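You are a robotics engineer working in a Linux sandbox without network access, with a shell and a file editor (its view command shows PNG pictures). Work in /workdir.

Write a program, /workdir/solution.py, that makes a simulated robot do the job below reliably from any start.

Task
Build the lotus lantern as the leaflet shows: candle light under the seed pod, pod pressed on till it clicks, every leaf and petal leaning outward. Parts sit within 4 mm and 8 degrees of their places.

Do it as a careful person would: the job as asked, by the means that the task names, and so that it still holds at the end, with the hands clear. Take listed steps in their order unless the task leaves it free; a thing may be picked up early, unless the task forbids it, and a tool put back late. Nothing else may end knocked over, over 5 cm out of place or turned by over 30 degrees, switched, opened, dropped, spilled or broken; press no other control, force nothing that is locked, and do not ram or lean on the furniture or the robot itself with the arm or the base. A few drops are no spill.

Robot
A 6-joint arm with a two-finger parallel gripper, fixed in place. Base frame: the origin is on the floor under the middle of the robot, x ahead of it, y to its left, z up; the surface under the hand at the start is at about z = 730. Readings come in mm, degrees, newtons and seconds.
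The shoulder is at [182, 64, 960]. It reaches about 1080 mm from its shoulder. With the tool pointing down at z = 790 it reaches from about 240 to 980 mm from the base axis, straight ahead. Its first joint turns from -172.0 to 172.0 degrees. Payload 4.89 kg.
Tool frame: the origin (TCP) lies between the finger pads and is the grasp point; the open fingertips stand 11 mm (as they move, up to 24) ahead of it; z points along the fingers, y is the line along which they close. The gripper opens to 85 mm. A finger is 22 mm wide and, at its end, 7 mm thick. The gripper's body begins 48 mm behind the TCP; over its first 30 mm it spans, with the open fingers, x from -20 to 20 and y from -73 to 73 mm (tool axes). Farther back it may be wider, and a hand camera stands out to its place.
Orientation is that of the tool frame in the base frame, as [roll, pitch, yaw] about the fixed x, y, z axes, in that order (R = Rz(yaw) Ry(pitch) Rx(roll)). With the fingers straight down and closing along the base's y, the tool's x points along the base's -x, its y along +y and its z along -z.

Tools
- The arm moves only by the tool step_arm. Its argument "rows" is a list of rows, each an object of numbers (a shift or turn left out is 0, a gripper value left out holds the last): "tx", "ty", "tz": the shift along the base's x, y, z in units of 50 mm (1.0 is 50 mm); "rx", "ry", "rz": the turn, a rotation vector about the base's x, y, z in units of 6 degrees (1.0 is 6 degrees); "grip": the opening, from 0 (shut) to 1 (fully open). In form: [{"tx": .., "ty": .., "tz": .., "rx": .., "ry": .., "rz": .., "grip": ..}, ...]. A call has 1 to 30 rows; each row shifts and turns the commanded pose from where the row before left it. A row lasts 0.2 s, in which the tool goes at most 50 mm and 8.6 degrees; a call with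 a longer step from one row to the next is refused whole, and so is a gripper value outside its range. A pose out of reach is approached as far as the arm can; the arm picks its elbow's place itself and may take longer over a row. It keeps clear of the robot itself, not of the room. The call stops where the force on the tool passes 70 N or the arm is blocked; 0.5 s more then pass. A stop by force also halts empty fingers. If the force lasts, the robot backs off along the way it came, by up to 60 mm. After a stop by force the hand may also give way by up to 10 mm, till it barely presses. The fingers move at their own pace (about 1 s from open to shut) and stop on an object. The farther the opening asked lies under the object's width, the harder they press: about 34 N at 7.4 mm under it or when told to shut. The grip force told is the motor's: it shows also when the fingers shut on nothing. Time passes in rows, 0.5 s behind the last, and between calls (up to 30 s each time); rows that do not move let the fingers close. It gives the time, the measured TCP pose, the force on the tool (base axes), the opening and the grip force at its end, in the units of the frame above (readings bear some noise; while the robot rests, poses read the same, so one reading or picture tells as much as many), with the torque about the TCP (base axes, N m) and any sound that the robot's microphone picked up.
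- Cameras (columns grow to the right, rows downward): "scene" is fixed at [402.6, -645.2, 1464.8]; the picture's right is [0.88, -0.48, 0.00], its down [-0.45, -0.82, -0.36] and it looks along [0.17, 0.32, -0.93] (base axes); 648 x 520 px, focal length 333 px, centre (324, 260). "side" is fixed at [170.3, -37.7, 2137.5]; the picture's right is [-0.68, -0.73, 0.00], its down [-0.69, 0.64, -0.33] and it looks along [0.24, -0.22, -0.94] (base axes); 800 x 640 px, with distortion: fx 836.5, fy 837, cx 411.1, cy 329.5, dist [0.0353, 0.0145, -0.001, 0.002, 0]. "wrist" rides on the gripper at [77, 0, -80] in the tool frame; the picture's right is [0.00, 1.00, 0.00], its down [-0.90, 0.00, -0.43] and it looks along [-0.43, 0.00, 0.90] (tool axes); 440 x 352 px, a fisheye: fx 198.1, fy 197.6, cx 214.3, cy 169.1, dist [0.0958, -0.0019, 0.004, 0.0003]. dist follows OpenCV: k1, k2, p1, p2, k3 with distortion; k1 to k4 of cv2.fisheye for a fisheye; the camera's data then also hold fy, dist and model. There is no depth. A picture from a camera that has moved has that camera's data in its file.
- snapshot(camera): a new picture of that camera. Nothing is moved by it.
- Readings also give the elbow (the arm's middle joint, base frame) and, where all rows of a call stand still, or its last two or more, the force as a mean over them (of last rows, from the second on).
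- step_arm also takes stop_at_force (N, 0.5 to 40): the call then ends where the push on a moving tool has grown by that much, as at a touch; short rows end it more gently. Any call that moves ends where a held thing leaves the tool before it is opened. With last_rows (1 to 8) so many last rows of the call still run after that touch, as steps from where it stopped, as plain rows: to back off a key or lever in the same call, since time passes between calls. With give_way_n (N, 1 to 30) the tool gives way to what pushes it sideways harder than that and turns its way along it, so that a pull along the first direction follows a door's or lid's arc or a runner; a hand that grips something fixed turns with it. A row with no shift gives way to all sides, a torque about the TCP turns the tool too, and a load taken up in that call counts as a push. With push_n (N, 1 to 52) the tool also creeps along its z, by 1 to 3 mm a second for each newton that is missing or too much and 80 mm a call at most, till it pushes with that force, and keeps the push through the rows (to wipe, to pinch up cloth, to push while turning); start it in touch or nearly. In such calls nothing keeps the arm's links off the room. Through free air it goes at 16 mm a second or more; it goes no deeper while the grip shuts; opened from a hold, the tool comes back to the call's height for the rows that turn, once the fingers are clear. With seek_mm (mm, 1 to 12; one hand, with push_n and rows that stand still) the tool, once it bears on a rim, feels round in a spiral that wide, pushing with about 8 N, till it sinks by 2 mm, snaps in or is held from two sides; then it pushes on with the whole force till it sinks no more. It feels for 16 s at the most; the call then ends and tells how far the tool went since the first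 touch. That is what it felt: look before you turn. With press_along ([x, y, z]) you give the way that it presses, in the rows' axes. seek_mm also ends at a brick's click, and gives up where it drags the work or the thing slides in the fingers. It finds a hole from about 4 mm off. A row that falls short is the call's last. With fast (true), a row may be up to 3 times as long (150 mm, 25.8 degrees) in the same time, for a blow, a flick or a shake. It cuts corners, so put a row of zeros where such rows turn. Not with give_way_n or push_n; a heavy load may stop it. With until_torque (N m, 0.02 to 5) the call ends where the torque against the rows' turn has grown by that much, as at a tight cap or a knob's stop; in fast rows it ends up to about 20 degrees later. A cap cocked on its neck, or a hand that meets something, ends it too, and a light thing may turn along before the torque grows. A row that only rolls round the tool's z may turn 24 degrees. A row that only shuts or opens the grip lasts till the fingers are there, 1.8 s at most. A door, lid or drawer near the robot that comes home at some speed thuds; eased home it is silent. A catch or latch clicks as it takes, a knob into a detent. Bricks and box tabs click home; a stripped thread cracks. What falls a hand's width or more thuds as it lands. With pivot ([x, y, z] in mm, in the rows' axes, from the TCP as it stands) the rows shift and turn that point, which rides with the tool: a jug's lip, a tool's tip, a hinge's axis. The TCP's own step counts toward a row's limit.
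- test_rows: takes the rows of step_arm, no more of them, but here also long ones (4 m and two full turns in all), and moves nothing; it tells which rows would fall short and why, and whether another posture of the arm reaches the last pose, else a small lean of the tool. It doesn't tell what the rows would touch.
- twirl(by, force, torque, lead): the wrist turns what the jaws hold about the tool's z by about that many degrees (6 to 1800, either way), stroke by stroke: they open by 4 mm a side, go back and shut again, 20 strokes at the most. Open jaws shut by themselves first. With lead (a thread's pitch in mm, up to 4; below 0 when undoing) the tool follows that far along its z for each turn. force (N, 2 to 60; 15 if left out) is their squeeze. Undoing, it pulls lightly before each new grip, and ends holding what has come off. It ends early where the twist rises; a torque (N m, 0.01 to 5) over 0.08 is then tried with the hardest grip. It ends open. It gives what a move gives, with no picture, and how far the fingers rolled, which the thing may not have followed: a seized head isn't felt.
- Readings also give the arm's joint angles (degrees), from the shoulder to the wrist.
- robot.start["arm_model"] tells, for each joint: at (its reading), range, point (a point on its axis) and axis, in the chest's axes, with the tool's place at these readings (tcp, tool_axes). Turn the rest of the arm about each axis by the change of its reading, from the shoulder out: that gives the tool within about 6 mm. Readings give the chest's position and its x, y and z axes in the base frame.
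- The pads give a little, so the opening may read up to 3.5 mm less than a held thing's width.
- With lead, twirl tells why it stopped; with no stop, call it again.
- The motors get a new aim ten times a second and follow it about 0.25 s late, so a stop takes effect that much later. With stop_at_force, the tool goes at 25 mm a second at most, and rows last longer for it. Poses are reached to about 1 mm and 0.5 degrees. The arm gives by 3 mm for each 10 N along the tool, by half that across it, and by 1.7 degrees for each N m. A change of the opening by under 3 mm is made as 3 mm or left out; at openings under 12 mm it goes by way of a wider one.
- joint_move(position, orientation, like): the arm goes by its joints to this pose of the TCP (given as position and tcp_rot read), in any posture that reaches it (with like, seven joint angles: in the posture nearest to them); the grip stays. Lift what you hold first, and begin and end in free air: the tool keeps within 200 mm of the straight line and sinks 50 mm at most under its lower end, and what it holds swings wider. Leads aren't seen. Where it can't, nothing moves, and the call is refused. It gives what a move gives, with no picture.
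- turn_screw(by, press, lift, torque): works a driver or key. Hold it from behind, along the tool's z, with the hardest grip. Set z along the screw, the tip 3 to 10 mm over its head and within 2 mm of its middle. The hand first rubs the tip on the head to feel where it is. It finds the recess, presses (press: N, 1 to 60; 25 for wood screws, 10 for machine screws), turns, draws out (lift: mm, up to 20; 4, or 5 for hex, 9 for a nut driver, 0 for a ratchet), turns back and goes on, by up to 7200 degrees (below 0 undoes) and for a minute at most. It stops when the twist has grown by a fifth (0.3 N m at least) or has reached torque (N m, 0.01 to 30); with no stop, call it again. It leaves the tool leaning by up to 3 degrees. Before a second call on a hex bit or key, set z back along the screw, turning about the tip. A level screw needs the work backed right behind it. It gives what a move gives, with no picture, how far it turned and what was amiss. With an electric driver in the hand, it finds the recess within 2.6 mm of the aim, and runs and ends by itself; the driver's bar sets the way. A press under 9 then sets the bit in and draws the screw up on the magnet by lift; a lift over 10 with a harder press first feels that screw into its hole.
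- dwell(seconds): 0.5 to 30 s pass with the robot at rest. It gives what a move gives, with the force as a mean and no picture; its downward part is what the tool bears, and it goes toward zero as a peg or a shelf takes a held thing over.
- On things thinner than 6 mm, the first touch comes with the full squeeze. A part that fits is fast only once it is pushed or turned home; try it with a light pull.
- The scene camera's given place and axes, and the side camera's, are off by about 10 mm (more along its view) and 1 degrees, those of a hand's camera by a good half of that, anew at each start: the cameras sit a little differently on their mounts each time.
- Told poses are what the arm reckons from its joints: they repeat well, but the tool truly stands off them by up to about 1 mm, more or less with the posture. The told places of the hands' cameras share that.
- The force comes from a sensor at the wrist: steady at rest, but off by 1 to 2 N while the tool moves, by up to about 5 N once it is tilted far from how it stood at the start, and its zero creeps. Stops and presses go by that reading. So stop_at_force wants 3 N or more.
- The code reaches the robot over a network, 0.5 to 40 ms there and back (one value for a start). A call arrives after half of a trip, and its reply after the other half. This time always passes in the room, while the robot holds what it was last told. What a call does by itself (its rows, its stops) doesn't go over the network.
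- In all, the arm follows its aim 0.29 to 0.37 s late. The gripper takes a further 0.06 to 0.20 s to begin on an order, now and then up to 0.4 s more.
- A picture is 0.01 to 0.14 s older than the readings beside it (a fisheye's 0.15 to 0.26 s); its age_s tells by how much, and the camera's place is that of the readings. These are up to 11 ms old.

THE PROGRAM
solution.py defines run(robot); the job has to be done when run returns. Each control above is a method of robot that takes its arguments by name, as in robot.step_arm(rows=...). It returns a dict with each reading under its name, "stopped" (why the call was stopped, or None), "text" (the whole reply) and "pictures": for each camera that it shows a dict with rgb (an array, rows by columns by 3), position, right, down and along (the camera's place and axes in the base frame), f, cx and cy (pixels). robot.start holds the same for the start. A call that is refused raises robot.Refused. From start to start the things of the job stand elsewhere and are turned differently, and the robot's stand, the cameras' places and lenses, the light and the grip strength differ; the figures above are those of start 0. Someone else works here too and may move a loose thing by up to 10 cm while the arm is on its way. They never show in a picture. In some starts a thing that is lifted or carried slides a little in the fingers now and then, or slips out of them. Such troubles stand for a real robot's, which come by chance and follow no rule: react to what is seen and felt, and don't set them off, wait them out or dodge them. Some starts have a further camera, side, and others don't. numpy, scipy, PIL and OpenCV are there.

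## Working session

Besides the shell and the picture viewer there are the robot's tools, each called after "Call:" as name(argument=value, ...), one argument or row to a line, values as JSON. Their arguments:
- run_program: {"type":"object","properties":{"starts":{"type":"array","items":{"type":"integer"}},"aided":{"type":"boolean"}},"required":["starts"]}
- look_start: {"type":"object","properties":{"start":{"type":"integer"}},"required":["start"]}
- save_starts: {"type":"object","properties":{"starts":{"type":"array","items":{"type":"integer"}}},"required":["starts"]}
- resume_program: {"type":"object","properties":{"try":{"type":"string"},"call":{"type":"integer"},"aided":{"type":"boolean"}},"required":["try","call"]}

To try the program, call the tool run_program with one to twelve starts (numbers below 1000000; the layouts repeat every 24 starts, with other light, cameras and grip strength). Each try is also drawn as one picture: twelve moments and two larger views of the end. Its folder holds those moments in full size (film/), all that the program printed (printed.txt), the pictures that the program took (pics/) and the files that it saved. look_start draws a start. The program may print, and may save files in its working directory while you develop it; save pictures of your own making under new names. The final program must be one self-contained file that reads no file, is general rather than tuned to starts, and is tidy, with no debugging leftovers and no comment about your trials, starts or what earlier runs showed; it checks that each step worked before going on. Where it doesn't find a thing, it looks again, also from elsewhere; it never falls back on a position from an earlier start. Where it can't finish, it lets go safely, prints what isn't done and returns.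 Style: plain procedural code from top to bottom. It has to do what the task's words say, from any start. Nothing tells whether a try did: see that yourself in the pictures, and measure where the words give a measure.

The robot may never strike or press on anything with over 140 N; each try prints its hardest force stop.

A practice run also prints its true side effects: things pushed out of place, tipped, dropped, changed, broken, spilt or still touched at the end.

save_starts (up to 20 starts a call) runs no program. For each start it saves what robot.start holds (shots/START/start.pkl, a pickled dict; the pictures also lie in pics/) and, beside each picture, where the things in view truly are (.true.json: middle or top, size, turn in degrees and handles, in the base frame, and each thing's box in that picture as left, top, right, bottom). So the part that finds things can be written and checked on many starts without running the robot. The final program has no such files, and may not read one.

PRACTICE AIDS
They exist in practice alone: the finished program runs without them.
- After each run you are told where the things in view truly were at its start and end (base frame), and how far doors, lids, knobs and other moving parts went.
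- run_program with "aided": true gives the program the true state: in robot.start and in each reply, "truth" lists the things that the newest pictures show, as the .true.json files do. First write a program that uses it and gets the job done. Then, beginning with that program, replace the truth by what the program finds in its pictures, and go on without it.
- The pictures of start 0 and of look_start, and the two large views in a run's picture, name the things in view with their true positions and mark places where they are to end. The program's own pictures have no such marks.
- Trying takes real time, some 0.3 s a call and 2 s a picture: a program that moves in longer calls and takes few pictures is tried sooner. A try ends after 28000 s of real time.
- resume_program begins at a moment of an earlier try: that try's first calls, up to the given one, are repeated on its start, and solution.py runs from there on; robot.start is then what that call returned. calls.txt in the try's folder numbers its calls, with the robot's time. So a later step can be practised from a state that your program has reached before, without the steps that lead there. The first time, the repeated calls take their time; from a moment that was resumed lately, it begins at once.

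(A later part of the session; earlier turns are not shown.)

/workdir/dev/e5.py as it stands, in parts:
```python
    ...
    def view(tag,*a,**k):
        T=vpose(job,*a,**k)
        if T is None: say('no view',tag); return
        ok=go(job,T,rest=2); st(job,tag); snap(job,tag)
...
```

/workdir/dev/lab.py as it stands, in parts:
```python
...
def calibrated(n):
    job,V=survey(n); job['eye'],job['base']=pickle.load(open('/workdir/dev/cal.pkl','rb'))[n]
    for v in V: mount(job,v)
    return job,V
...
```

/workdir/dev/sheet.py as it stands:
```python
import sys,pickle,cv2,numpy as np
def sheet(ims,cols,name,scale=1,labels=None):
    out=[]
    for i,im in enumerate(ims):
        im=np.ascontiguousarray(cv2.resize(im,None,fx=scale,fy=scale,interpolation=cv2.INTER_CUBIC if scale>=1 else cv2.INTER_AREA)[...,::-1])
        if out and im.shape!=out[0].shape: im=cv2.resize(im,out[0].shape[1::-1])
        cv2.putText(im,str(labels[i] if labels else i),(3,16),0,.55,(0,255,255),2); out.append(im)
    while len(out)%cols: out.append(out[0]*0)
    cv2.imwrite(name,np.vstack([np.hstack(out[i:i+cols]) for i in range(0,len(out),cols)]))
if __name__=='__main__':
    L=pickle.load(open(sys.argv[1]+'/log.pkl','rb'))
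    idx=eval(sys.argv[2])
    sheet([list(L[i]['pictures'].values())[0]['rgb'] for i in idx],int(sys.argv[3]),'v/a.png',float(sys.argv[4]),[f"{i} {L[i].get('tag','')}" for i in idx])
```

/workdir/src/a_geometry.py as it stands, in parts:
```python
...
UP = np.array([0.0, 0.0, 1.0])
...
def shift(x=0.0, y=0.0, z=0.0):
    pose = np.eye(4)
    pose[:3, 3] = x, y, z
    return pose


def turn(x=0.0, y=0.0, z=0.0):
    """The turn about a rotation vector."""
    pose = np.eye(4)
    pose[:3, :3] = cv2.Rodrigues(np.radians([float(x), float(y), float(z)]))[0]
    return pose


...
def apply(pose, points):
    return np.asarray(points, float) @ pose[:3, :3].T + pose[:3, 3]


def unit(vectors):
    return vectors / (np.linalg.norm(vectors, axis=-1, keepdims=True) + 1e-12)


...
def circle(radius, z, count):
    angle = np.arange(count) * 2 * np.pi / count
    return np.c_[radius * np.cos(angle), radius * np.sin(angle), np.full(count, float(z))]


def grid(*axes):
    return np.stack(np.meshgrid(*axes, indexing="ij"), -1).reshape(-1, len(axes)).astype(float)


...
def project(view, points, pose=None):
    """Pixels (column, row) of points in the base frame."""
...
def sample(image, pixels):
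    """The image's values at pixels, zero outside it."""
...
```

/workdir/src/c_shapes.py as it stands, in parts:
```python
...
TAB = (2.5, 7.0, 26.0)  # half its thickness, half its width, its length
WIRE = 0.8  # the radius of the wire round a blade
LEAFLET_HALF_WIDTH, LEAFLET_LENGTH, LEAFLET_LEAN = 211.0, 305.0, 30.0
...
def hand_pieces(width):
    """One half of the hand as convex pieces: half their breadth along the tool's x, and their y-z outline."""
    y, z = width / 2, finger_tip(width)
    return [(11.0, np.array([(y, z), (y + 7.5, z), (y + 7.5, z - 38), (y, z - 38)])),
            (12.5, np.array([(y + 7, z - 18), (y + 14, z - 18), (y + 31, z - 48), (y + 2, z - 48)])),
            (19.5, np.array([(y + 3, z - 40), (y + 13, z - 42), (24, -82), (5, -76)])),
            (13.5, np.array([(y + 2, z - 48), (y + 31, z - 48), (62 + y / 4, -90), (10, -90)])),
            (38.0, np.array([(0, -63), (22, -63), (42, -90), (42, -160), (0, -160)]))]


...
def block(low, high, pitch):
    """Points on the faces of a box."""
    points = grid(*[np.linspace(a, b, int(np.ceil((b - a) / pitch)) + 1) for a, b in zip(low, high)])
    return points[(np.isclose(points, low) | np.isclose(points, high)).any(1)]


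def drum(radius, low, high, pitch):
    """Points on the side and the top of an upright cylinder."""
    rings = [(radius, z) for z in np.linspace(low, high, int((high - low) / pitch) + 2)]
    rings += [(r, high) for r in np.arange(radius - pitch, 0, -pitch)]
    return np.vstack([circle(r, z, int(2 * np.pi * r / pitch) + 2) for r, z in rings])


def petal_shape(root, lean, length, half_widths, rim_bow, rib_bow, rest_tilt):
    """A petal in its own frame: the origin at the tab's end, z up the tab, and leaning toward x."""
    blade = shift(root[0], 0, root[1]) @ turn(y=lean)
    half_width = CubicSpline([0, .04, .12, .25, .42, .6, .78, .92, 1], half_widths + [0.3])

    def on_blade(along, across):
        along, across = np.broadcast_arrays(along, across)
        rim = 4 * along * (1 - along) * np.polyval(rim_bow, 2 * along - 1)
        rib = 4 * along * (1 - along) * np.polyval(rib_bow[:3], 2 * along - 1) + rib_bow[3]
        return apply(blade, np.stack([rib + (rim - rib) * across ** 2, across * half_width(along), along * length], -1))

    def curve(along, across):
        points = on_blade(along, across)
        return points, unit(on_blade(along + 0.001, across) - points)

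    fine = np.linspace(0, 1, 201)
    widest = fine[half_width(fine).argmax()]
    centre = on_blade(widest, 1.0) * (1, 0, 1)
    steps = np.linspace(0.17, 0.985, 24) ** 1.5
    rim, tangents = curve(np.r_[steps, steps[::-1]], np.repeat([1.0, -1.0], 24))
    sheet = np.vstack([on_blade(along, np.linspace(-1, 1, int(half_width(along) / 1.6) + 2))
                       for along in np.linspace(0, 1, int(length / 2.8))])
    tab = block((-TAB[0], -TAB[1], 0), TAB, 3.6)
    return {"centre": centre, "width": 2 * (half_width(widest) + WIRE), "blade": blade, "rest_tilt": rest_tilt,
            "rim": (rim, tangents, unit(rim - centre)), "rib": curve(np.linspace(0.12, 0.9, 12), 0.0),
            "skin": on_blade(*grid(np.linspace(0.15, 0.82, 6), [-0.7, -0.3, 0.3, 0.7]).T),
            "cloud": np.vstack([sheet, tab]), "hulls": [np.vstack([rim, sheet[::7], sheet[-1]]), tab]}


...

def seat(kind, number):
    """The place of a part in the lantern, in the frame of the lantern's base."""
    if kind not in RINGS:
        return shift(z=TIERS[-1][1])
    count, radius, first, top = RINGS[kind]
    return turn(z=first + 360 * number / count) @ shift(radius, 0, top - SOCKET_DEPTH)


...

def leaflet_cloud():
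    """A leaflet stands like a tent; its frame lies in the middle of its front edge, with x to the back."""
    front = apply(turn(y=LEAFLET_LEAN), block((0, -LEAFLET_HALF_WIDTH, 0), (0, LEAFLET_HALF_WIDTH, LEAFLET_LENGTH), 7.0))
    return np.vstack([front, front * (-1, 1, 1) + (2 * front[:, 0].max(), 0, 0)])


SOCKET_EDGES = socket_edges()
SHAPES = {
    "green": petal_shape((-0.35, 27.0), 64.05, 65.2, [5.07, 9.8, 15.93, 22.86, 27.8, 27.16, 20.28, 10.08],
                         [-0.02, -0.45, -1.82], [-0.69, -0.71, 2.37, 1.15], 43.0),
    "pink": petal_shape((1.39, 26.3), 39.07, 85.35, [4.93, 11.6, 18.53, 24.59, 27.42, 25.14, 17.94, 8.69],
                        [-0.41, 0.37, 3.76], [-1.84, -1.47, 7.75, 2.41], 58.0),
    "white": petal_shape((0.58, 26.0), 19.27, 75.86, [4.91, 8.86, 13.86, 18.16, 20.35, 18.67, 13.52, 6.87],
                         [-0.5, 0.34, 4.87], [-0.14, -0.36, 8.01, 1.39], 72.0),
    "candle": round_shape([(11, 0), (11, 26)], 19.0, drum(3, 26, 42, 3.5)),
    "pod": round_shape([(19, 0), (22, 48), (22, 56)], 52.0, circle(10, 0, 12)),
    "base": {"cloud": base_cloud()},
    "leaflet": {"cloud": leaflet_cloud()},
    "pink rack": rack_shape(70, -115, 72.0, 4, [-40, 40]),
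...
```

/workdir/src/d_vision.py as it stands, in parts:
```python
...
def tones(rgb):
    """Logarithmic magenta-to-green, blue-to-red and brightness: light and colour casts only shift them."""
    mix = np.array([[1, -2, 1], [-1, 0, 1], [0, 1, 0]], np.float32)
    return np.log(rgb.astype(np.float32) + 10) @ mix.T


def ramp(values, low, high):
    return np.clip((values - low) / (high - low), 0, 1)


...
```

```bash
cd /workdir; cat dev/t4.py; cat dev/e4.py; ls shots/0 shots/0/pics; cat shots/0/pics/*scene*.true.json | head -c 2500
```

```text
import sys; sys.path.insert(0,'dev')
from fitlib import *
from scipy.interpolate import CubicSpline
P=load('004_start0'); mask=np.load('dev/mask85.npy')
dz=float(sys.argv[1]);h=np.array([1.93,-6.63+dz*.4307,2.14-dz*.9025,.22,.04,-.27])
P=[corrected(p,h) for p in P]
def cp(i,X,col,row,uv):
    c=np.round(project(load.raw[i],np.array(X,float)))
    return P[i],(np.array(uv)-[480*col,390*row]+.5)/3-.5+c+.5-[79.5,64.5]
load.raw=load('004_start0')
W=[399,-427,742];G=[451,-695,742];K=[401,-41,742]
pts={'white':(tri([cp(14,W,1,0,(503,201)),cp(16,W,2,0,(1193,345)),cp(33,W,3,0,(1466,199))]),tri([cp(14,W,1,0,(820,204)),cp(16,W,2,0,(1192,110)),cp(11,W,0,0,(230,285))])),
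 'green':(tri([cp(19,G,1,1,(876,569)),cp(21,G,2,1,(1186,412)),cp(17,G,0,1,(233,690))]),tri([cp(19,G,1,1,(610,614)),cp(21,G,2,1,(1186,692)),cp(17,G,0,1,(233,532))])),
 'pink':(tri([cp(27,K,1,2,(930,967)),cp(24,K,0,2,(232,1124))]),tri([cp(27,K,1,2,(568,993)),cp(24,K,0,2,(230,868)),cp(29,K,2,2,(1191,1100))]))}
S=np.array([0,.04,.12,.25,.42,.6,.78,.92,1])
def model(m,n=40):
    jx,jz,lam,Lc=m[:4]; w=CubicSpline(S,np.r_[m[4:12],0.3]); a=m[12:15]; b=m[15:19]; r,tw,tt=m[19:22]
    c=np.array([np.sin(np.radians(lam)),0,np.cos(np.radians(lam))]); nr=np.array([c[2],0,-c[0]]); y=np.array([0,1.,0]); J=np.array([jx,0,jz])
    def rim(s,sg): return J+np.outer(s*Lc,c)+np.outer(4*s*(1-s)*np.polyval(a,2*s-1),nr)+np.outer(sg*w(s),y)
    def mid(s): return J+np.outer(s*Lc,c)+np.outer(b[3]+4*s*(1-s)*np.polyval(b[:3],2*s-1),nr)
    s=np.linspace(.15,.985,n)**1.6
    Xr=np.vstack([rim(s,1),rim(s,-1)]);Tr=np.vstack([rim(s+.001,1),rim(s+.001,-1)])-Xr; Nr=Xr-(J+.45*Lc*c)
    s=np.linspace(.08,.92,20); Xm=mid(s);Tm=mid(s+.001)-Xm
    return Xr,Tr/np.linalg.norm(Tr,axis=1,keepdims=True),Nr/30,Xm,Tm/np.linalg.norm(Tm,axis=1,keepdims=True)
def tabpts(m,cam):
    jz=m[1];tw,tt=m[20:22];X=[];T=[];N=[]
    fx=np.sign(cam[0])
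    for sg in (1,-1):
        x=-fx*tt if cam[1]*sg>tw else fx*tt
        for z in np.linspace(2,jz-4,6): X.append([x,sg*tw,z]);T.append([0,0,1]);N.append([0,sg,0])
    x=-fx*tt if cam[2]<0 else fx*tt
    for y in np.linspace(-4,4,5): X.append([x,y,0]);T.append([0,1,0]);N.append([0,0,-1])
    return np.array(X,float),np.array(T,float),np.array(N,float)
def prof(p,X,T,N,rng):
    u=project(p,X); t=project(p,X+T*.1)-u; n=np.c_[-t[:,1],t[:,0]]; n/=np.linalg.norm(n,axis=1,keepdims=True)+1e-12
    if N is not None: n*=np.sign(((project(p,X+N*.1)-u)*n).sum(1))[:,None]
    s=np.arange(-rng,rng+.01,.125); im=p['rgb'].astype(np.float32)
    at=lambda o: sample(im,u[:,None]+n[:,None]*(s[None,:,None]+np.reshape(o,(-1,1,1))))
    return u,n,s,at
def pick(u,n,s,g,minv):
    k=g.argmax(1); q=u+n*s[k][:,None]; ok=(k>0)&(k<len(s)-1)&(g.max(1)>minv)&mask[np.clip(q[:,1],0,351).astype(int),np.clip(q[:,0],0,439).astype(int)]
    return q,n,ok
def pose(v): return Rot.from_euler('ZYX',v[3:],degrees=True).as_matrix(),v[:3]
ims=[];out={}
for kind,V,yaw,tilt,W2,Lt,ws in (('white',[11,12,13,14,15,16,33,36],-146,72,19.5,26,[.25,.45,.7,.92,1,.88,.58,.25]),('green',[17,18,19,20,21,22,23,43,42],101,43,27.5,26,[.2,.33,.55,.8,1,.95,.65,.28]),('pink',[24,25,26,27,28,29,30],44,58,26.5,26,[.22,.45,.7,.92,1,.88,.58,.25])):
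    R,_=pose(np.r_[0,0,0,yaw,tilt,0]); tip,J=pts[kind]; d=R.T@(tip-J); print(kind,tip,J,d)
    m=np.r_[0,Lt,np.degrees(np.arctan2(d[0],d[2])),np.linalg.norm(d),np.array(ws)*W2,0,0,2,0,0,5,0,.8,6.5,2]
    v=np.r_[J-R@[0,0,Lt],yaw,tilt,0]; m0=m.copy()
    for rng in (5,4,3,3,2,1.5,1.5):
        R,t=pose(v); Xr,Tr,Nr,Xm,Tm=model(m); O={}
        for i in V:
            p=P[i]; X=Xr@R.T+t; k=200/np.linalg.norm(X-p['position'],axis=1)
            u,n,s,at=prof(p,X,Tr@R.T,Nr@R.T,rng); r=m[19]*k
            ge=lambda o:np.linalg.norm(at(o+.5)-at(o-.5),axis=2)
            if kind=='white':
                f=lambda o:at(o)@np.array([-.3,0,1],np.float32); oi=None
                oo=pick(u+n*r[:,None],n,s,f(r-.5)-f(r+.5),8)
            else:
                wv=np.array([1,-1.4,.4] if kind=='pink' else [-.8,1,-.2],np.float32)
                f=lambda o:(at(o)@wv)/(at(o).mean(2)+30)
                oi=pick(u-n*r[:,None],n,s,f(-r-.5)-f(-r+.5),.05)
                f=lambda o:at(o)@np.array([0,.5,.5],np.float32)
                oo=pick(u+n*r[:,None],n,s,f(r-.5)-f(r+.5),15)
            u,n,s,at=prof(p,Xm@R.T+t,Tm@R.T,None,rng)
            om=pick(u,n,s,np.linalg.norm(2*at(0)-at(1.5)-at(-1.5),axis=2)-np.linalg.norm(at(1.5)-at(-1.5),axis=2),20)
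            cam=R.T@(p['position']-t); Xt,Tt,Nt=tabpts(m,cam)
            u,n,s,at=prof(p,Xt@R.T+t,Tt@R.T,Nt@R.T,rng*1.3)
            ot=pick(u,n,s,np.linalg.norm(at(.5)-at(-.5),axis=2),14)
            if kind=='white': ot[2][[0,1,2,6,7,8,12,13,14,15,16]]=False
            O[i]=(oi,oo,om,ot,cam,k)
        def res(z):
            m=z[6:-1];R,t=pose(z[:6]); Xr,_,_,Xm,_=model(m); e=[]
            for i in V:
                oi,oo,om,ot,cam,k=O[i]; p=dict(P[i]); p['position']=p['position']-z[-1]*p['R'][:,2]; u=project(p,Xr@R.T+t)
                if oi: e.append((((u-oi[0])*oi[1]).sum(1)-m[19]*k)[oi[2]])
                e.append((((u-oo[0])*oo[1]).sum(1)+m[19]*k)[oo[2]])
                e.append(((project(p,Xm@R.T+t)-om[0])*om[1]).sum(1)[om[2]])
                e.append(((project(p,tabpts(m,cam)[0]@R.T+t)-ot[0])*ot[1]).sum(1)[ot[2]])
            pr=[m[0]*1,(z[4]-tilt)*2,(m[4]-5)*1]+([(m[19]-.8)*100,(m[1]-26)*2,(m[21]-2)*2] if kind=='white' else [])
            return np.r_[np.concatenate(e),(m-m0)*.03,pr]
        o=least_squares(res,np.r_[v,m,0],loss='soft_l1',f_scale=.3,max_nfev=12); v=o.x[:6];m=o.x[6:-1]
    print(np.round(v,2).tolist(),np.round(m,2).tolist(),np.median(abs(o.fun)),'dz',o.x[-1])
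    R,t=pose(v); Xr,_,_,Xm,_=model(m); out[kind]=(v,m)
    print('bbox',Xr.min(0),Xr.max(0))
    for i in V[0],V[2],V[4],V[-1]: ims.append(overlay(P[i],np.vstack([Xr,Xm,tabpts(m,O[i][4])[0]])@R.T+t,3,(480,420),(0,0,255)))
sheet(ims,4,'v/a.png'); pickle.dump(out,open('dev/models0.pkl','wb'))
PET={'green':(64,65.2,-1.8,56.3,.5),'pink':(39.3,85.5,3.7,54.7,.44),'white':(19.3,76,4.8,41,.44)}
def gp(kind):
    lam,Lc,nn,W,s=PET[kind]; return apply(shift(.5,0,26.5)@turn(y=lam),[nn,0,s*Lc])
def run(robot):
    job={'robot':robot}; take_reading(job,robot.start); job['aim']=job['tool']; n=int(os.getcwd().split('start')[-1])
    try: exp(job,robot,n)
    finally: pickle.dump(LOG,open('log.pkl','wb'))
def exp(job,robot,n):
    if n in (72,96):
        kind,sock=('pink',[582,-65.2]) if n==72 else ('green',[582,-601.5])
        P=shift(*sock,742)@turn(y=3); q=apply(P,gp(kind)); W=PET[kind][3]
        G=hand_pose(q,180,0)@shift(0,0,-10)
        go(job,shift(z=80)@G,opening=W+12); move(job,G,15,rest=2); st(job,'at'); snap(job,'pre')
        set_grip(job,W-3); st(job,'soft'); set_grip(job,W-6); st(job,'mid'); set_grip(job,0); st(job,'shut'); snap(job,'shut')
        rel(job,z=8,step=4,rest=2); st(job,'lift'); rel(job,z=9,step=4,rest=2); st(job,'lift'); snap(job,'lift')
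        for dx,dy in [(0,0),(0,.5),(0,-.5),(0,1),(0,-1),(1,0),(-1,0),(2,0),(-2,0),(0,1.5),(0,-1.5),(3,0),(0,2.2),(0,0)]:
            A=shift(dx,dy,0)@G
            move(job,shift(z=22)@A,10); move(job,shift(z=16)@A,3,rest=2); st(job,f'over {dx} {dy}')
            for z in (13,11.8,10):
                move(job,shift(z=z)@A,1.5,rest=2); st(job,f'   z{z}')
                if job['force'][2]>4.5: break
            move(job,shift(z=17)@A,3,rest=2); snap(job,f'{dx} {dy}')
        move(job,G,2,stop_at_force=5); st(job,'home'); set_grip(job,W+8); rel(job,z=60); snap(job,'left')
    if n in (120,144):
        for kind,o,yaw,tilt in (('green',[457.83,-734.43,732.19],100.8,43),('pink',[361.74,-78.24,732.5],45,58),('white',[399+50*np.cos(.593),-427+50*np.sin(.593),733],-146,72)):
            P=shift(*o)@turn(z=yaw)@turn(y=tilt); q=apply(P,gp(kind)); W=PET[kind][3]
            lean=0 if n==120 else 25
            G=hand_pose(q,yaw+180,-lean)
            if posture(G)[1]<3: G=G@turn(z=180)
            # finger's lowest corner 1.5 above the table
            d=(q[2]-731.5-11*np.sin(np.radians(lean)))/np.cos(np.radians(lean)); d=min(d,8); G=G@shift(0,0,d-(20.3 if W>50 else 22.8))
            say(kind,q,d,posture(G)[:2])
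            go(job,shift(z=90)@G,opening=W+12); move(job,shift(z=20)@G); move(job,G,8,rest=2); st(job,'at'); snap(job,'pre')
            set_grip(job,W-3); st(job,'soft'); set_grip(job,0); st(job,'shut'); snap(job,'shut')
            rel(job,z=20); rel(job,z=90,step=40,rest=2); st(job,'lift'); snap(job,'lift')
            H=inverse(G)@P
            for y2 in (0,90,180,270):
                A=shift(400,-545,730)@turn(z=y2)@inverse(H)
                if posture(A)[1]>10 and posture(A)[2][:,2].min()>830: break
            go(job,shift(z=110)@A); move(job,shift(z=12)@A,rest=3); st(job,'turned'); snap(job,'turned'); f0=job['force'][2]
            for z in (4,2.5,1,-.5,-2,-3.5,-5):
                move(job,shift(z=z)@A,3,rest=2); st(job,f'  z{z}')
                if z<0: snap(job,f'z{z}')
                if job['force'][2]-f0>9: break
            move(job,shift(z=110)@A); go(job,shift(z=100)@G); move(job,shift(z=6)@G); set_grip(job,W+12); rel(job,z=120,step=40)
    if n==168:
        say(robot.test_rows(rows=[{'tx':4},{'tx':10},{'rz':40}]))
        A=hand_pose([500,-330,950],150); go(job,A,rest=2); st(job,'A'); say(posture(job['tool'])[0],job['reply']['joint angles'])
        for rep in range(2):
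            for d in ((5,0,0),(-5,0,0),(0,5,0),(0,0,5),(0,0,5),(0,0,30),(0,0,1.2)):
                move(job,shift(*d)@A); move(job,A,rest=2*rep); st(job,f'from {d}')
        for k in range(8): rel(job,z=-2); st(job,'z')
        for k in range(8): rel(job,y=1.1); st(job,'y')
        for k in range(4): take_reading(job,robot.dwell(seconds=1)); st(job,'dwell')
        for k in range(4): rel(job,z=-4,step=1,stop_at_force=6); st(job,'guard')
        for k in range(4): rel(job,z=-4,step=1,give_way_n=3); st(job,'give')
        say(job['text'])
        go(job,hand_pose([500,-700,950],180)); say(rel(job,y=-200,step=30)); say(job['text']); st(job,'far')
        take_reading(job,robot.step_arm(rows=[{'ty':.8}]*5)); st(job,'back')
    if n==192:
        go(job,hand_pose([715.4,34.8,880],90),opening=64); move(job,hand_pose([715.4,34.8,786],90),15); set_grip(job,0); st(job,'shut')
        rel(job,z=140,step=40); go(job,hand_pose([629.9,-330,930],120)); move(job,hand_pose([629.9,-330,845],120),20); rel(job,z=-17,step=2); st(job,'down')
        for k in range(12):
            rel(job,z=-1.5,rest=2); st(job,'press')
            if job['force'][2]>34: break
        snap(job,'pressed')
        for k in range(12):
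            rel(job,z=2,rest=2); st(job,'pull')
            if job['force'][2]<-3 or job['tool'][2,3]>829: break
        set_grip(job,60); rel(job,z=70,step=30); snap(job,'placed')
    if n==216:
        go(job,hand_pose([474.1,-253.2,850],90),opening=40); move(job,hand_pose([474.1,-253.2,764],90),15); set_grip(job,0); rel(job,z=100,step=40)
        go(job,hand_pose([629.9,-330,860],120)); move(job,hand_pose([629.9,-330,820],120),15); rel(job,z=-20,step=2,stop_at_force=4); st(job,'candle'); set_grip(job,32); rel(job,z=100,step=30)
        go(job,hand_pose([715.4,34.8,900],90),opening=64); move(job,hand_pose([715.4,34.8,796],90),15); set_grip(job,0); st(job,'shut')
        rel(job,z=140,step=40); go(job,hand_pose([629.9,-330,940],120)); move(job,hand_pose([629.9,-330,855],120),20); rel(job,z=-25,step=2,stop_at_force=5); st(job,'down')
        set_grip(job,56); rel(job,z=40); snap(job,'set'); set_grip(job,0); move(job,hand_pose([629.9,-330,856],120))
        for k in range(16):
            rel(job,z=-1.5,rest=2); st(job,'press')
            if job['force'][2]>36: break
        rel(job,z=50); set_grip(job,56); move(job,hand_pose([629.9,-330,836],120)); set_grip(job,0)
        for k in range(4):
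            rel(job,z=1.5,rest=2); st(job,'pull')
            if job['force'][2]<-4: break
        set_grip(job,60); rel(job,z=70,step=30); snap(job,'placed')
shots/0:
pics
start.pkl

shots/0/pics:
000_scene.json
000_scene.png
000_scene.true.json
000_side.json
000_side.png
000_side.true.json
000_wrist.json
000_wrist.png
000_wrist.true.json
{"time_s": 0.0, "things": [{"name": "green leaf", "centre": [451.0, -695.0, 732.0], "size": [62.0, 57.0, 55.0], "yaw": 101.0, "tilt": 43, "foot_top_z": [691.0, 773.0], "box": [342, 381, 375, 419]}, {"name": "green leaf", "centre": [612.0, -602.0, 768.0], "size": [62.0, 57.0, 55.0], "yaw": 0.0, "tilt": 3, "foot_top_z": [739.0, 797.0], "box": [388, 301, 421, 330]}, {"name": "green leaf", "centre": [550.0, -731.0, 732.0], "size": [62.0, 57.0, 55.0], "yaw": 39.0, "tilt": 43, "foot_top_z": [691.0, 773.0], "box": [398, 371, 427, 413]}, {"name": "green leaf", "centre": [840.0, -604.0, 732.0], "size": [62.0, 57.0, 55.0], "yaw": -144.0, "tilt": 43, "foot_top_z": [691.0, 773.0], "box": [472, 257, 499, 289]}, {"name": "pink petal", "centre": [693.0, -27.0, 740.0], "size": [57.0, 55.0, 92.0], "yaw": 95.0, "tilt": 69, "foot_top_z": [695.0, 786.0], "box": [298, 112, 320, 136]}, {"name": "pink petal", "centre": [610.0, -65.0, 787.0], "size": [57.0, 55.0, 92.0], "yaw": 0.0, "tilt": 3, "foot_top_z": [739.0, 834.0], "box": [276, 113, 296, 147]}, {"name": "pink petal", "centre": [865.0, -38.0, 734.0], "size": [57.0, 55.0, 92.0], "yaw": 64.0, "tilt": 58, "foot_top_z": [685.0, 783.0], "box": [355, 89, 375, 119]}, {"name": "pink petal", "centre": [401.0, -41.0, 734.0], "size": [57.0, 55.0, 92.0], "yaw": 44.0, "tilt": 58, "foot_top_z": [685.0, 783.0]}, {"name": "pink petal", "centre": [513.0, -205.0, 734.0], "size": [57.0, 55.0, 92.0], "yaw": -15.0, "tilt":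 58, "foot_top_z": [685.0, 783.0], "box": [258, 190, 300, 210]}, {"name": "pink petal", "centre": [569.0, -173.0, 748.0], "size": [57.0, 55.0, 92.0], "yaw": 112.0, "tilt": 49, "foot_top_z": [688.0, 807.0], "box": [272, 167, 314, 190]}, {"name": "pink petal", "centre": [682.0, -145.0, 787.0], "size": [57.0, 55.0, 92.0], "yaw": 0.0, "tilt": 3, "foot_top_z": [739.0, 834.0], "box": [315, 125, 338, 158]}, {"name": "pink petal", "centre": [776.0, -186.0, 739.0], "size": [57.0, 55.0, 92.0], "yaw": -36.0, "tilt": 66, "foot_top_z": [694.0, 784.0], "box": [345, 142, 385, 162]}, {"name": "white petal", "centre": [762.0, -359.0, 736.0], "size": [28.0, 41.0, 97.0], "yaw": 75.0, "tilt": 72, "foot_top_z": [707.0, 765.0], "box": [387, 187, 406, 224]}, {"name": "white petal", "centre": [714.0, -690.0, 736.0], "size": [28.0, 41.0, 97.0], "yaw": 18.0, "tilt": 72, "foot_top_z": [707.0, 764.0], "box": [447, 315, 479, 353]}, {"name": "white petal", "centre": [399.0, -427.0, 736.0], "size": [28.0, 41.0, 97.0], "yaw": -146.0, "tilt": 72, "foot_top_z"
```

View /workdir/start0/pics/000_scene.png

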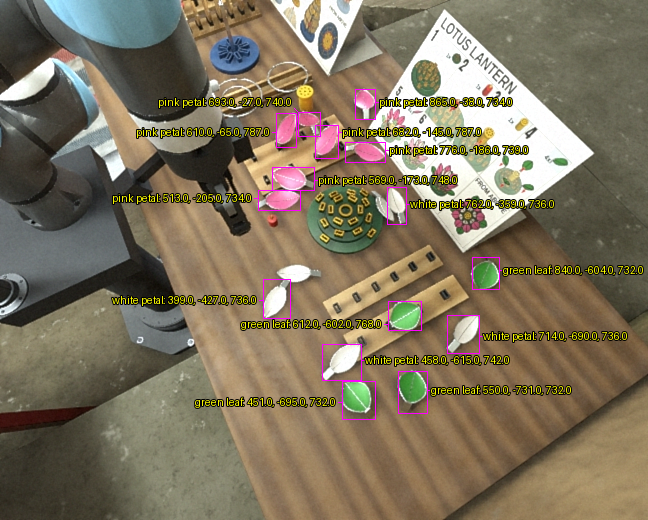

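```bash
cd /workdir && python3 dev/sheet.py runs/007_start2 "list(range(8,20))" 4 1
```

```text
(no output)
```

View /workdir/v/a.png

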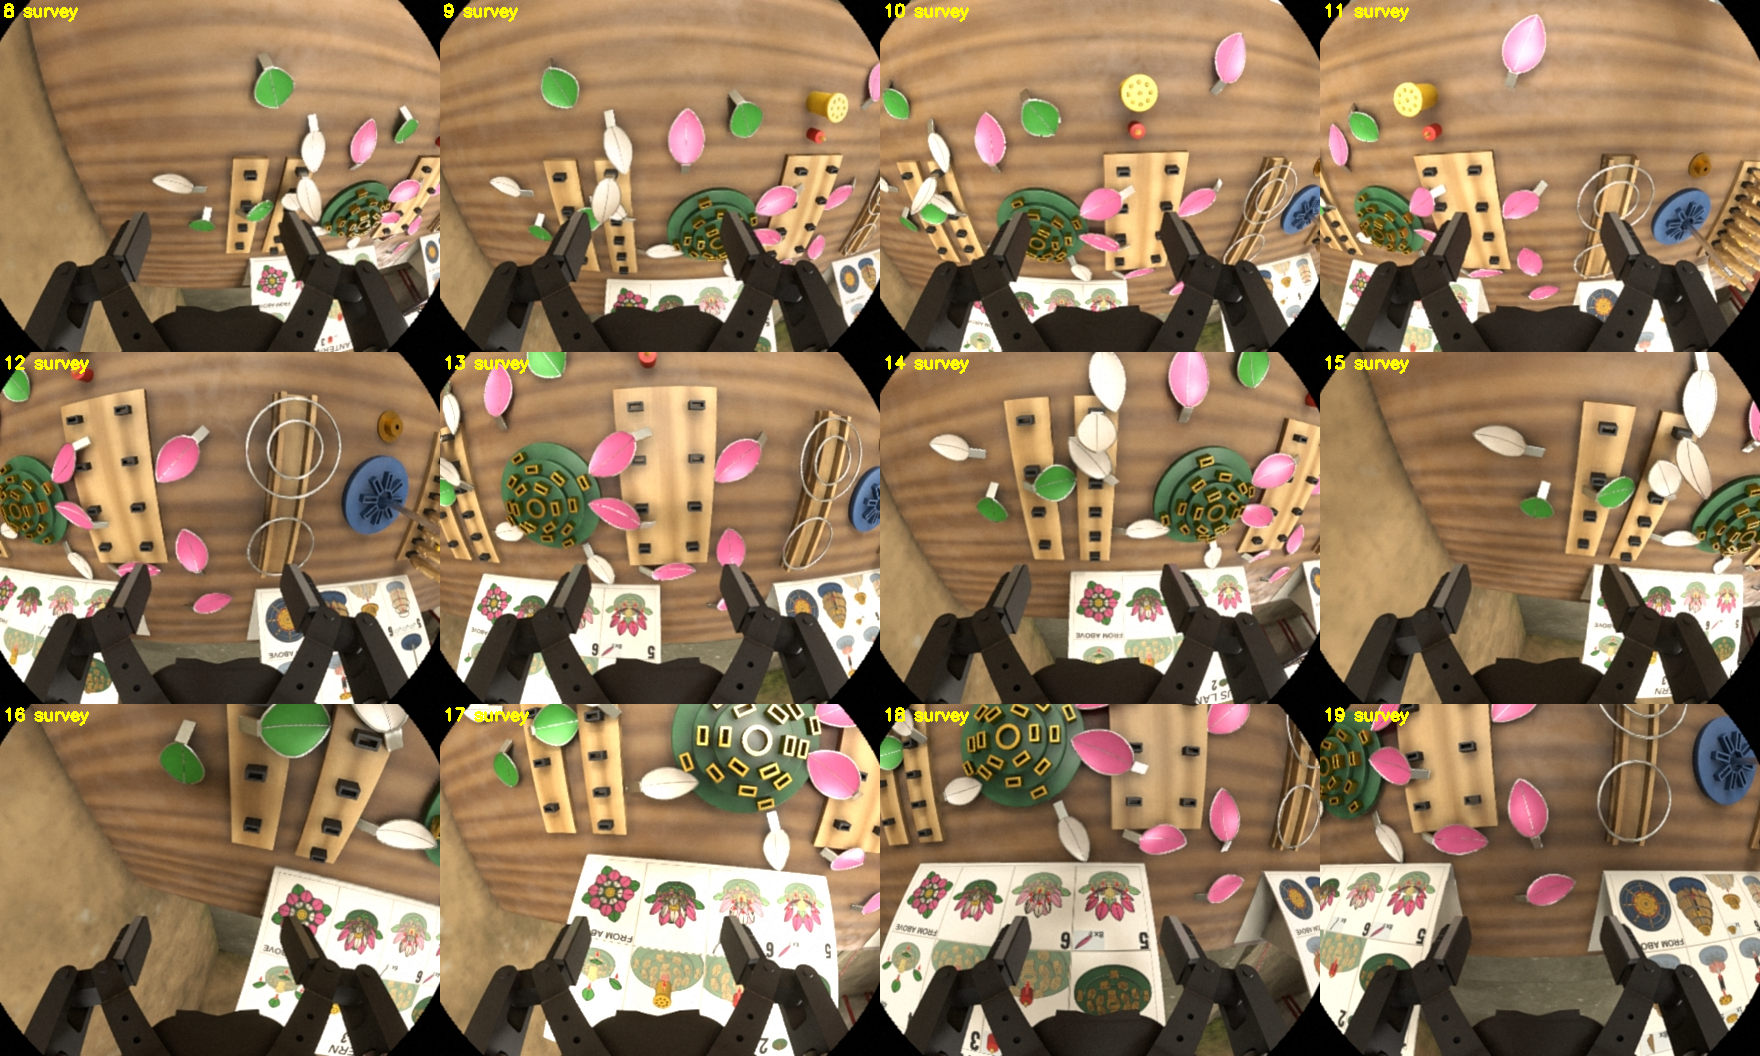

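```bash
cd /workdir && python3 - <<'E'
import re
s=open('src/c_shapes.py').read()
s=s.replace("(13.5, np.array([(y + 2, z - 48), (y + 31, z - 48), (62 + y / 4, -90), (10, -90)]))","(13.5, np.array([(y + 2, z - 46), (y + 32, z - 46), (69 + y / 8, -88), (10, -88)]))")
a=s.index("def petal_shape"); b=s.index("def seat(")
s=s[:a]+'''def petal_shape(colour, root, lean, length, half_widths, rim_bow, rib_bow, rest_tilt):
    """A petal in its own frame: the origin at the tab's end, z up the tab, and leaning toward x."""
    blade = shift(root[0], 0, root[1]) @ turn(y=lean)
    half_width = CubicSpline([0, .04, .12, .25, .42, .6, .78, .92, 1], half_widths + [0.3])

    def on_blade(along, across):
        along, across = np.broadcast_arrays(along, across)
        rim = 4 * along * (1 - along) * np.polyval(rim_bow, 2 * along - 1)
        rib = 4 * along * (1 - along) * np.polyval(rib_bow[:3], 2 * along - 1) + rib_bow[3]
        return apply(blade, np.stack([rib + (rim - rib) * across ** 2, across * half_width(along), along * length], -1))

    def curve(along, across):
        points = on_blade(along, across)
        tangents = unit(on_blade(along + 0.001, across) - points)
        outward = points - on_blade(along, across - np.copysign(0.1, across))
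        return np.array([points, tangents, unit(np.cross(np.cross(tangents, outward), tangents))])

    fine = np.linspace(0, 1, 201)
    widest = fine[half_width(fine).argmax()]
    steps = np.linspace(0.17, 0.985, 24) ** 1.5
    rim = curve(np.r_[steps, steps], np.repeat([1.0, -1.0], 24))
    sheet = np.vstack([on_blade(along, np.linspace(-1, 1, int(half_width(along) / 1.6) + 2))
                       for along in np.linspace(0, 1, int(length / 2.8))])
    skin = on_blade(*grid(np.linspace(0.2, 0.8, 4), [-0.4, 0.4]).T)
    tab = block((-TAB[0], -TAB[1], 0), TAB, 30)
    return {"centre": on_blade(widest, 1.0) * (1, 0, 1), "width": 2 * (half_width(widest) + WIRE), "lean": lean,
            "rest": turn(y=rest_tilt), "rim": rim, "rib": curve(np.linspace(0.12, 0.9, 12), 0.0), "solid": tab,
            "cloud": np.vstack([sheet, block(tab[0], TAB, 3.6)]), "hulls": [np.vstack([rim[0], sheet[::7]]), tab],
            "pattern": [(colour, 1.0, np.vstack([skin, (rim[0] - 3 * rim[2])[1::3]])),
                        (colour, -0.6, (rim[0] + 2.5 * rim[2])[2::3]),
                        ("pale", 0.3, grid([0], [-4, 4], [3, 11, 19])),
                        ("pale", -0.1, np.array([(0, 11, 6), (0, -11, 6), (0, 0, -5)]))]}


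def round_shape(colour, rings, grip_height, extra):
    """A round part standing on its frame's origin, from the radii and heights of its edges."""
    radius, height = rings[-1]
    solid = np.vstack([circle(r, z, 36) for r, z in rings])
    cloud = np.vstack([drum(r, low, high, 3.5) for (r, low), (_, high) in zip(rings, rings[1:])] + [extra])
    return {"centre": height / 2 * UP, "grip": grip_height * UP, "width": 2 * radius, "rest": np.eye(4),
            "solid": solid, "hulls": [solid], "cloud": cloud,
            "pattern": [(colour, 1.2, np.vstack([circle(0.7 * radius, share * height, 8) for share in (.1, .5, .9)])),
                        (colour, -0.8, np.vstack([circle(1.3 * radius + 2, z, 10) for z in (-2, height + 2)]))]}


def rack_shape(half_width, first, pitch, count, rows):
    sockets = grid(first + pitch * np.arange(count), rows, [0])
    cloud = [block((-142, -half_width, 0), (142, half_width, 12), 4.0)]
    cloud += [socket + block((-5.7, -10.3, 12), (5.7, 10.3, 26), 3.6) for socket in sockets]
    border = np.vstack([grid(np.linspace(-.9, .9, 8), [-1, 1], [1]), grid([-1, 1], [-.6, 0, .6], [1])])
    return {"centre": np.zeros(3), "cloud": np.vstack(cloud),
            "pattern": [("dark", 1.0, np.vstack([socket + grid([-3.5, 3.5], [-8, 8], [22]) for socket in sockets])),
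                        ("dark", -0.5, np.vstack([socket + grid([-14, 14], [-17, 17], [16]) for socket in sockets])),
                        ("board", 0.5, border * (138, half_width - 4, 12)),
                        ("board", -0.5, border * (147, half_width + 5, 8))]}


def leaflet_shape():
    """A leaflet stands like a tent; its frame lies in the middle of its front edge, with x to the back."""
    half, face = LEAFLET_HALF_WIDTH, turn(y=LEAFLET_LEAN)
    front = apply(face, block((0, -half, 0), (0, half, LEAFLET_LENGTH), 6.0))
    margins = [np.vstack([grid([0], np.linspace(-.9, .9, 14) * half, [inset]),
                          grid([0], [inset - half, half - inset], np.linspace(20, 140, 5))]) for inset in (4, 20, -4, -20)]
    return {"centre": np.zeros(3), "cloud": np.vstack([front, front * (-1, 1, 1) + (2 * front[:, 0].max(), 0, 0)]),
            "pattern": [("white", 1.0, apply(face, np.vstack(margins[:2]))),
                        ("white", -1.0, apply(face, np.vstack(margins[2:])))]}


'''+s[b:]
a=s.index("def leaflet_cloud"); b=s.index("SOCKET_EDGES =")
s=s[:a]+s[b:]
s=s.replace('petal_shape((-0.35','petal_shape("green", (-0.35').replace('petal_shape((1.39','petal_shape("pink", (1.39').replace('petal_shape((0.58','petal_shape("white", (0.58')
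s=s.replace('round_shape([(11','round_shape("red", [(11').replace('round_shape([(19','round_shape("yellow", [(19').replace('{"cloud": leaflet_cloud()}','leaflet_shape()')
open('src/c_shapes.py','w').write(s)
E
cat > src/e_find.py <<'E'


# ---------------------------------------------------------------- finding things

def measure_wood(job, views):
    """The bench's colour around the base; all other colours are judged against it."""
    spots = apply(job["base"], np.vstack([circle(radius, 0, 90) for radius in range(110, 300, 20)]))
    colours = [sample(view["rgb"], project(view, spots))[sample(view["clear"], project(view, spots)) > 0] for view in views]
    job["wood"] = np.median(tones(np.vstack(colours)), axis=0)


def read_colours(job, view):
    """Adds a map for each colour: 100 where the picture has it, -100 where it hasn't, 0 where it can't tell."""
    magenta, blue, light = np.moveaxis(tones(cv2.GaussianBlur(view["rgb"], (0, 0), 0.6)) - job["wood"], -1, 0)
    wood = ramp(np.abs(magenta), 0.16, 0.08) * ramp(np.abs(blue), 0.26, 0.16) * ramp(light, -0.9, -0.6)
    bench = light[wood * view["clear"] > 0.9]
    light = light - (np.percentile(bench, 45) if len(bench) > 2000 else 0)
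    pale = ramp(blue, 0.15, 0.28) * ramp(np.abs(magenta - 0.05), 0.3, 0.15) * ramp(light, -0.65, -0.35)
    shares = {"green": ramp(magenta, -0.3, -0.75) * ramp(blue, -0.25, -0.05),
              "pink": ramp(magenta, 0.11, 0.24) * ramp(blue, -0.3, -0.1) * ramp(light, -1.0, -0.7),
              "white": pale * ramp(np.abs(magenta - 0.05), 0.2, 0.1) * ramp(light, -0.1, 0.2),
              "yellow": ramp(magenta, -0.2, -0.4) * ramp(blue, 0.0, -0.15) * ramp(light, -0.7, -0.4),
              "red": ramp(magenta, 0.3, 0.6) * ramp(blue, -0.2, -0.4),
              "dark": ramp(light, -0.3, -0.7) * ramp(np.abs(magenta), 0.4, 0.2),
              "board": wood * ramp(light, 0.0, 0.3), "wood": wood, "pale": pale}
    view["maps"] = {name: ((200 * share - 100) * view["clear"]).astype(np.int16) for name, share in shares.items()}
    return view
E
cat > dev/t12.py <<'E'
from lab import *
ims=[]
for n,i in ((2,9),(5,13),(9,10),(16,14)):
    job,V=calibrated(n); measure_wood(job,V[3:8]); v=read_colours(job,V[i]); M={k:(m.clip(-100,100)+100)/200*v['clear'] for k,m in v['maps'].items()}
    a=sum(M[k][...,None]*np.array(c) for k,c in dict(green=(0,255,0),pink=(255,0,255),white=(255,255,255),yellow=(255,255,0),red=(255,0,0)).items())
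    b=np.stack([M['dark'],M['board'],M['pale']],-1)*255
    ims+=[v['rgb'],a.clip(0,255).astype(np.uint8),b.astype(np.uint8)]
sheet(ims,3,'v/a.png')
E
python3 dev/t12.py
```

```text
(no output)
```

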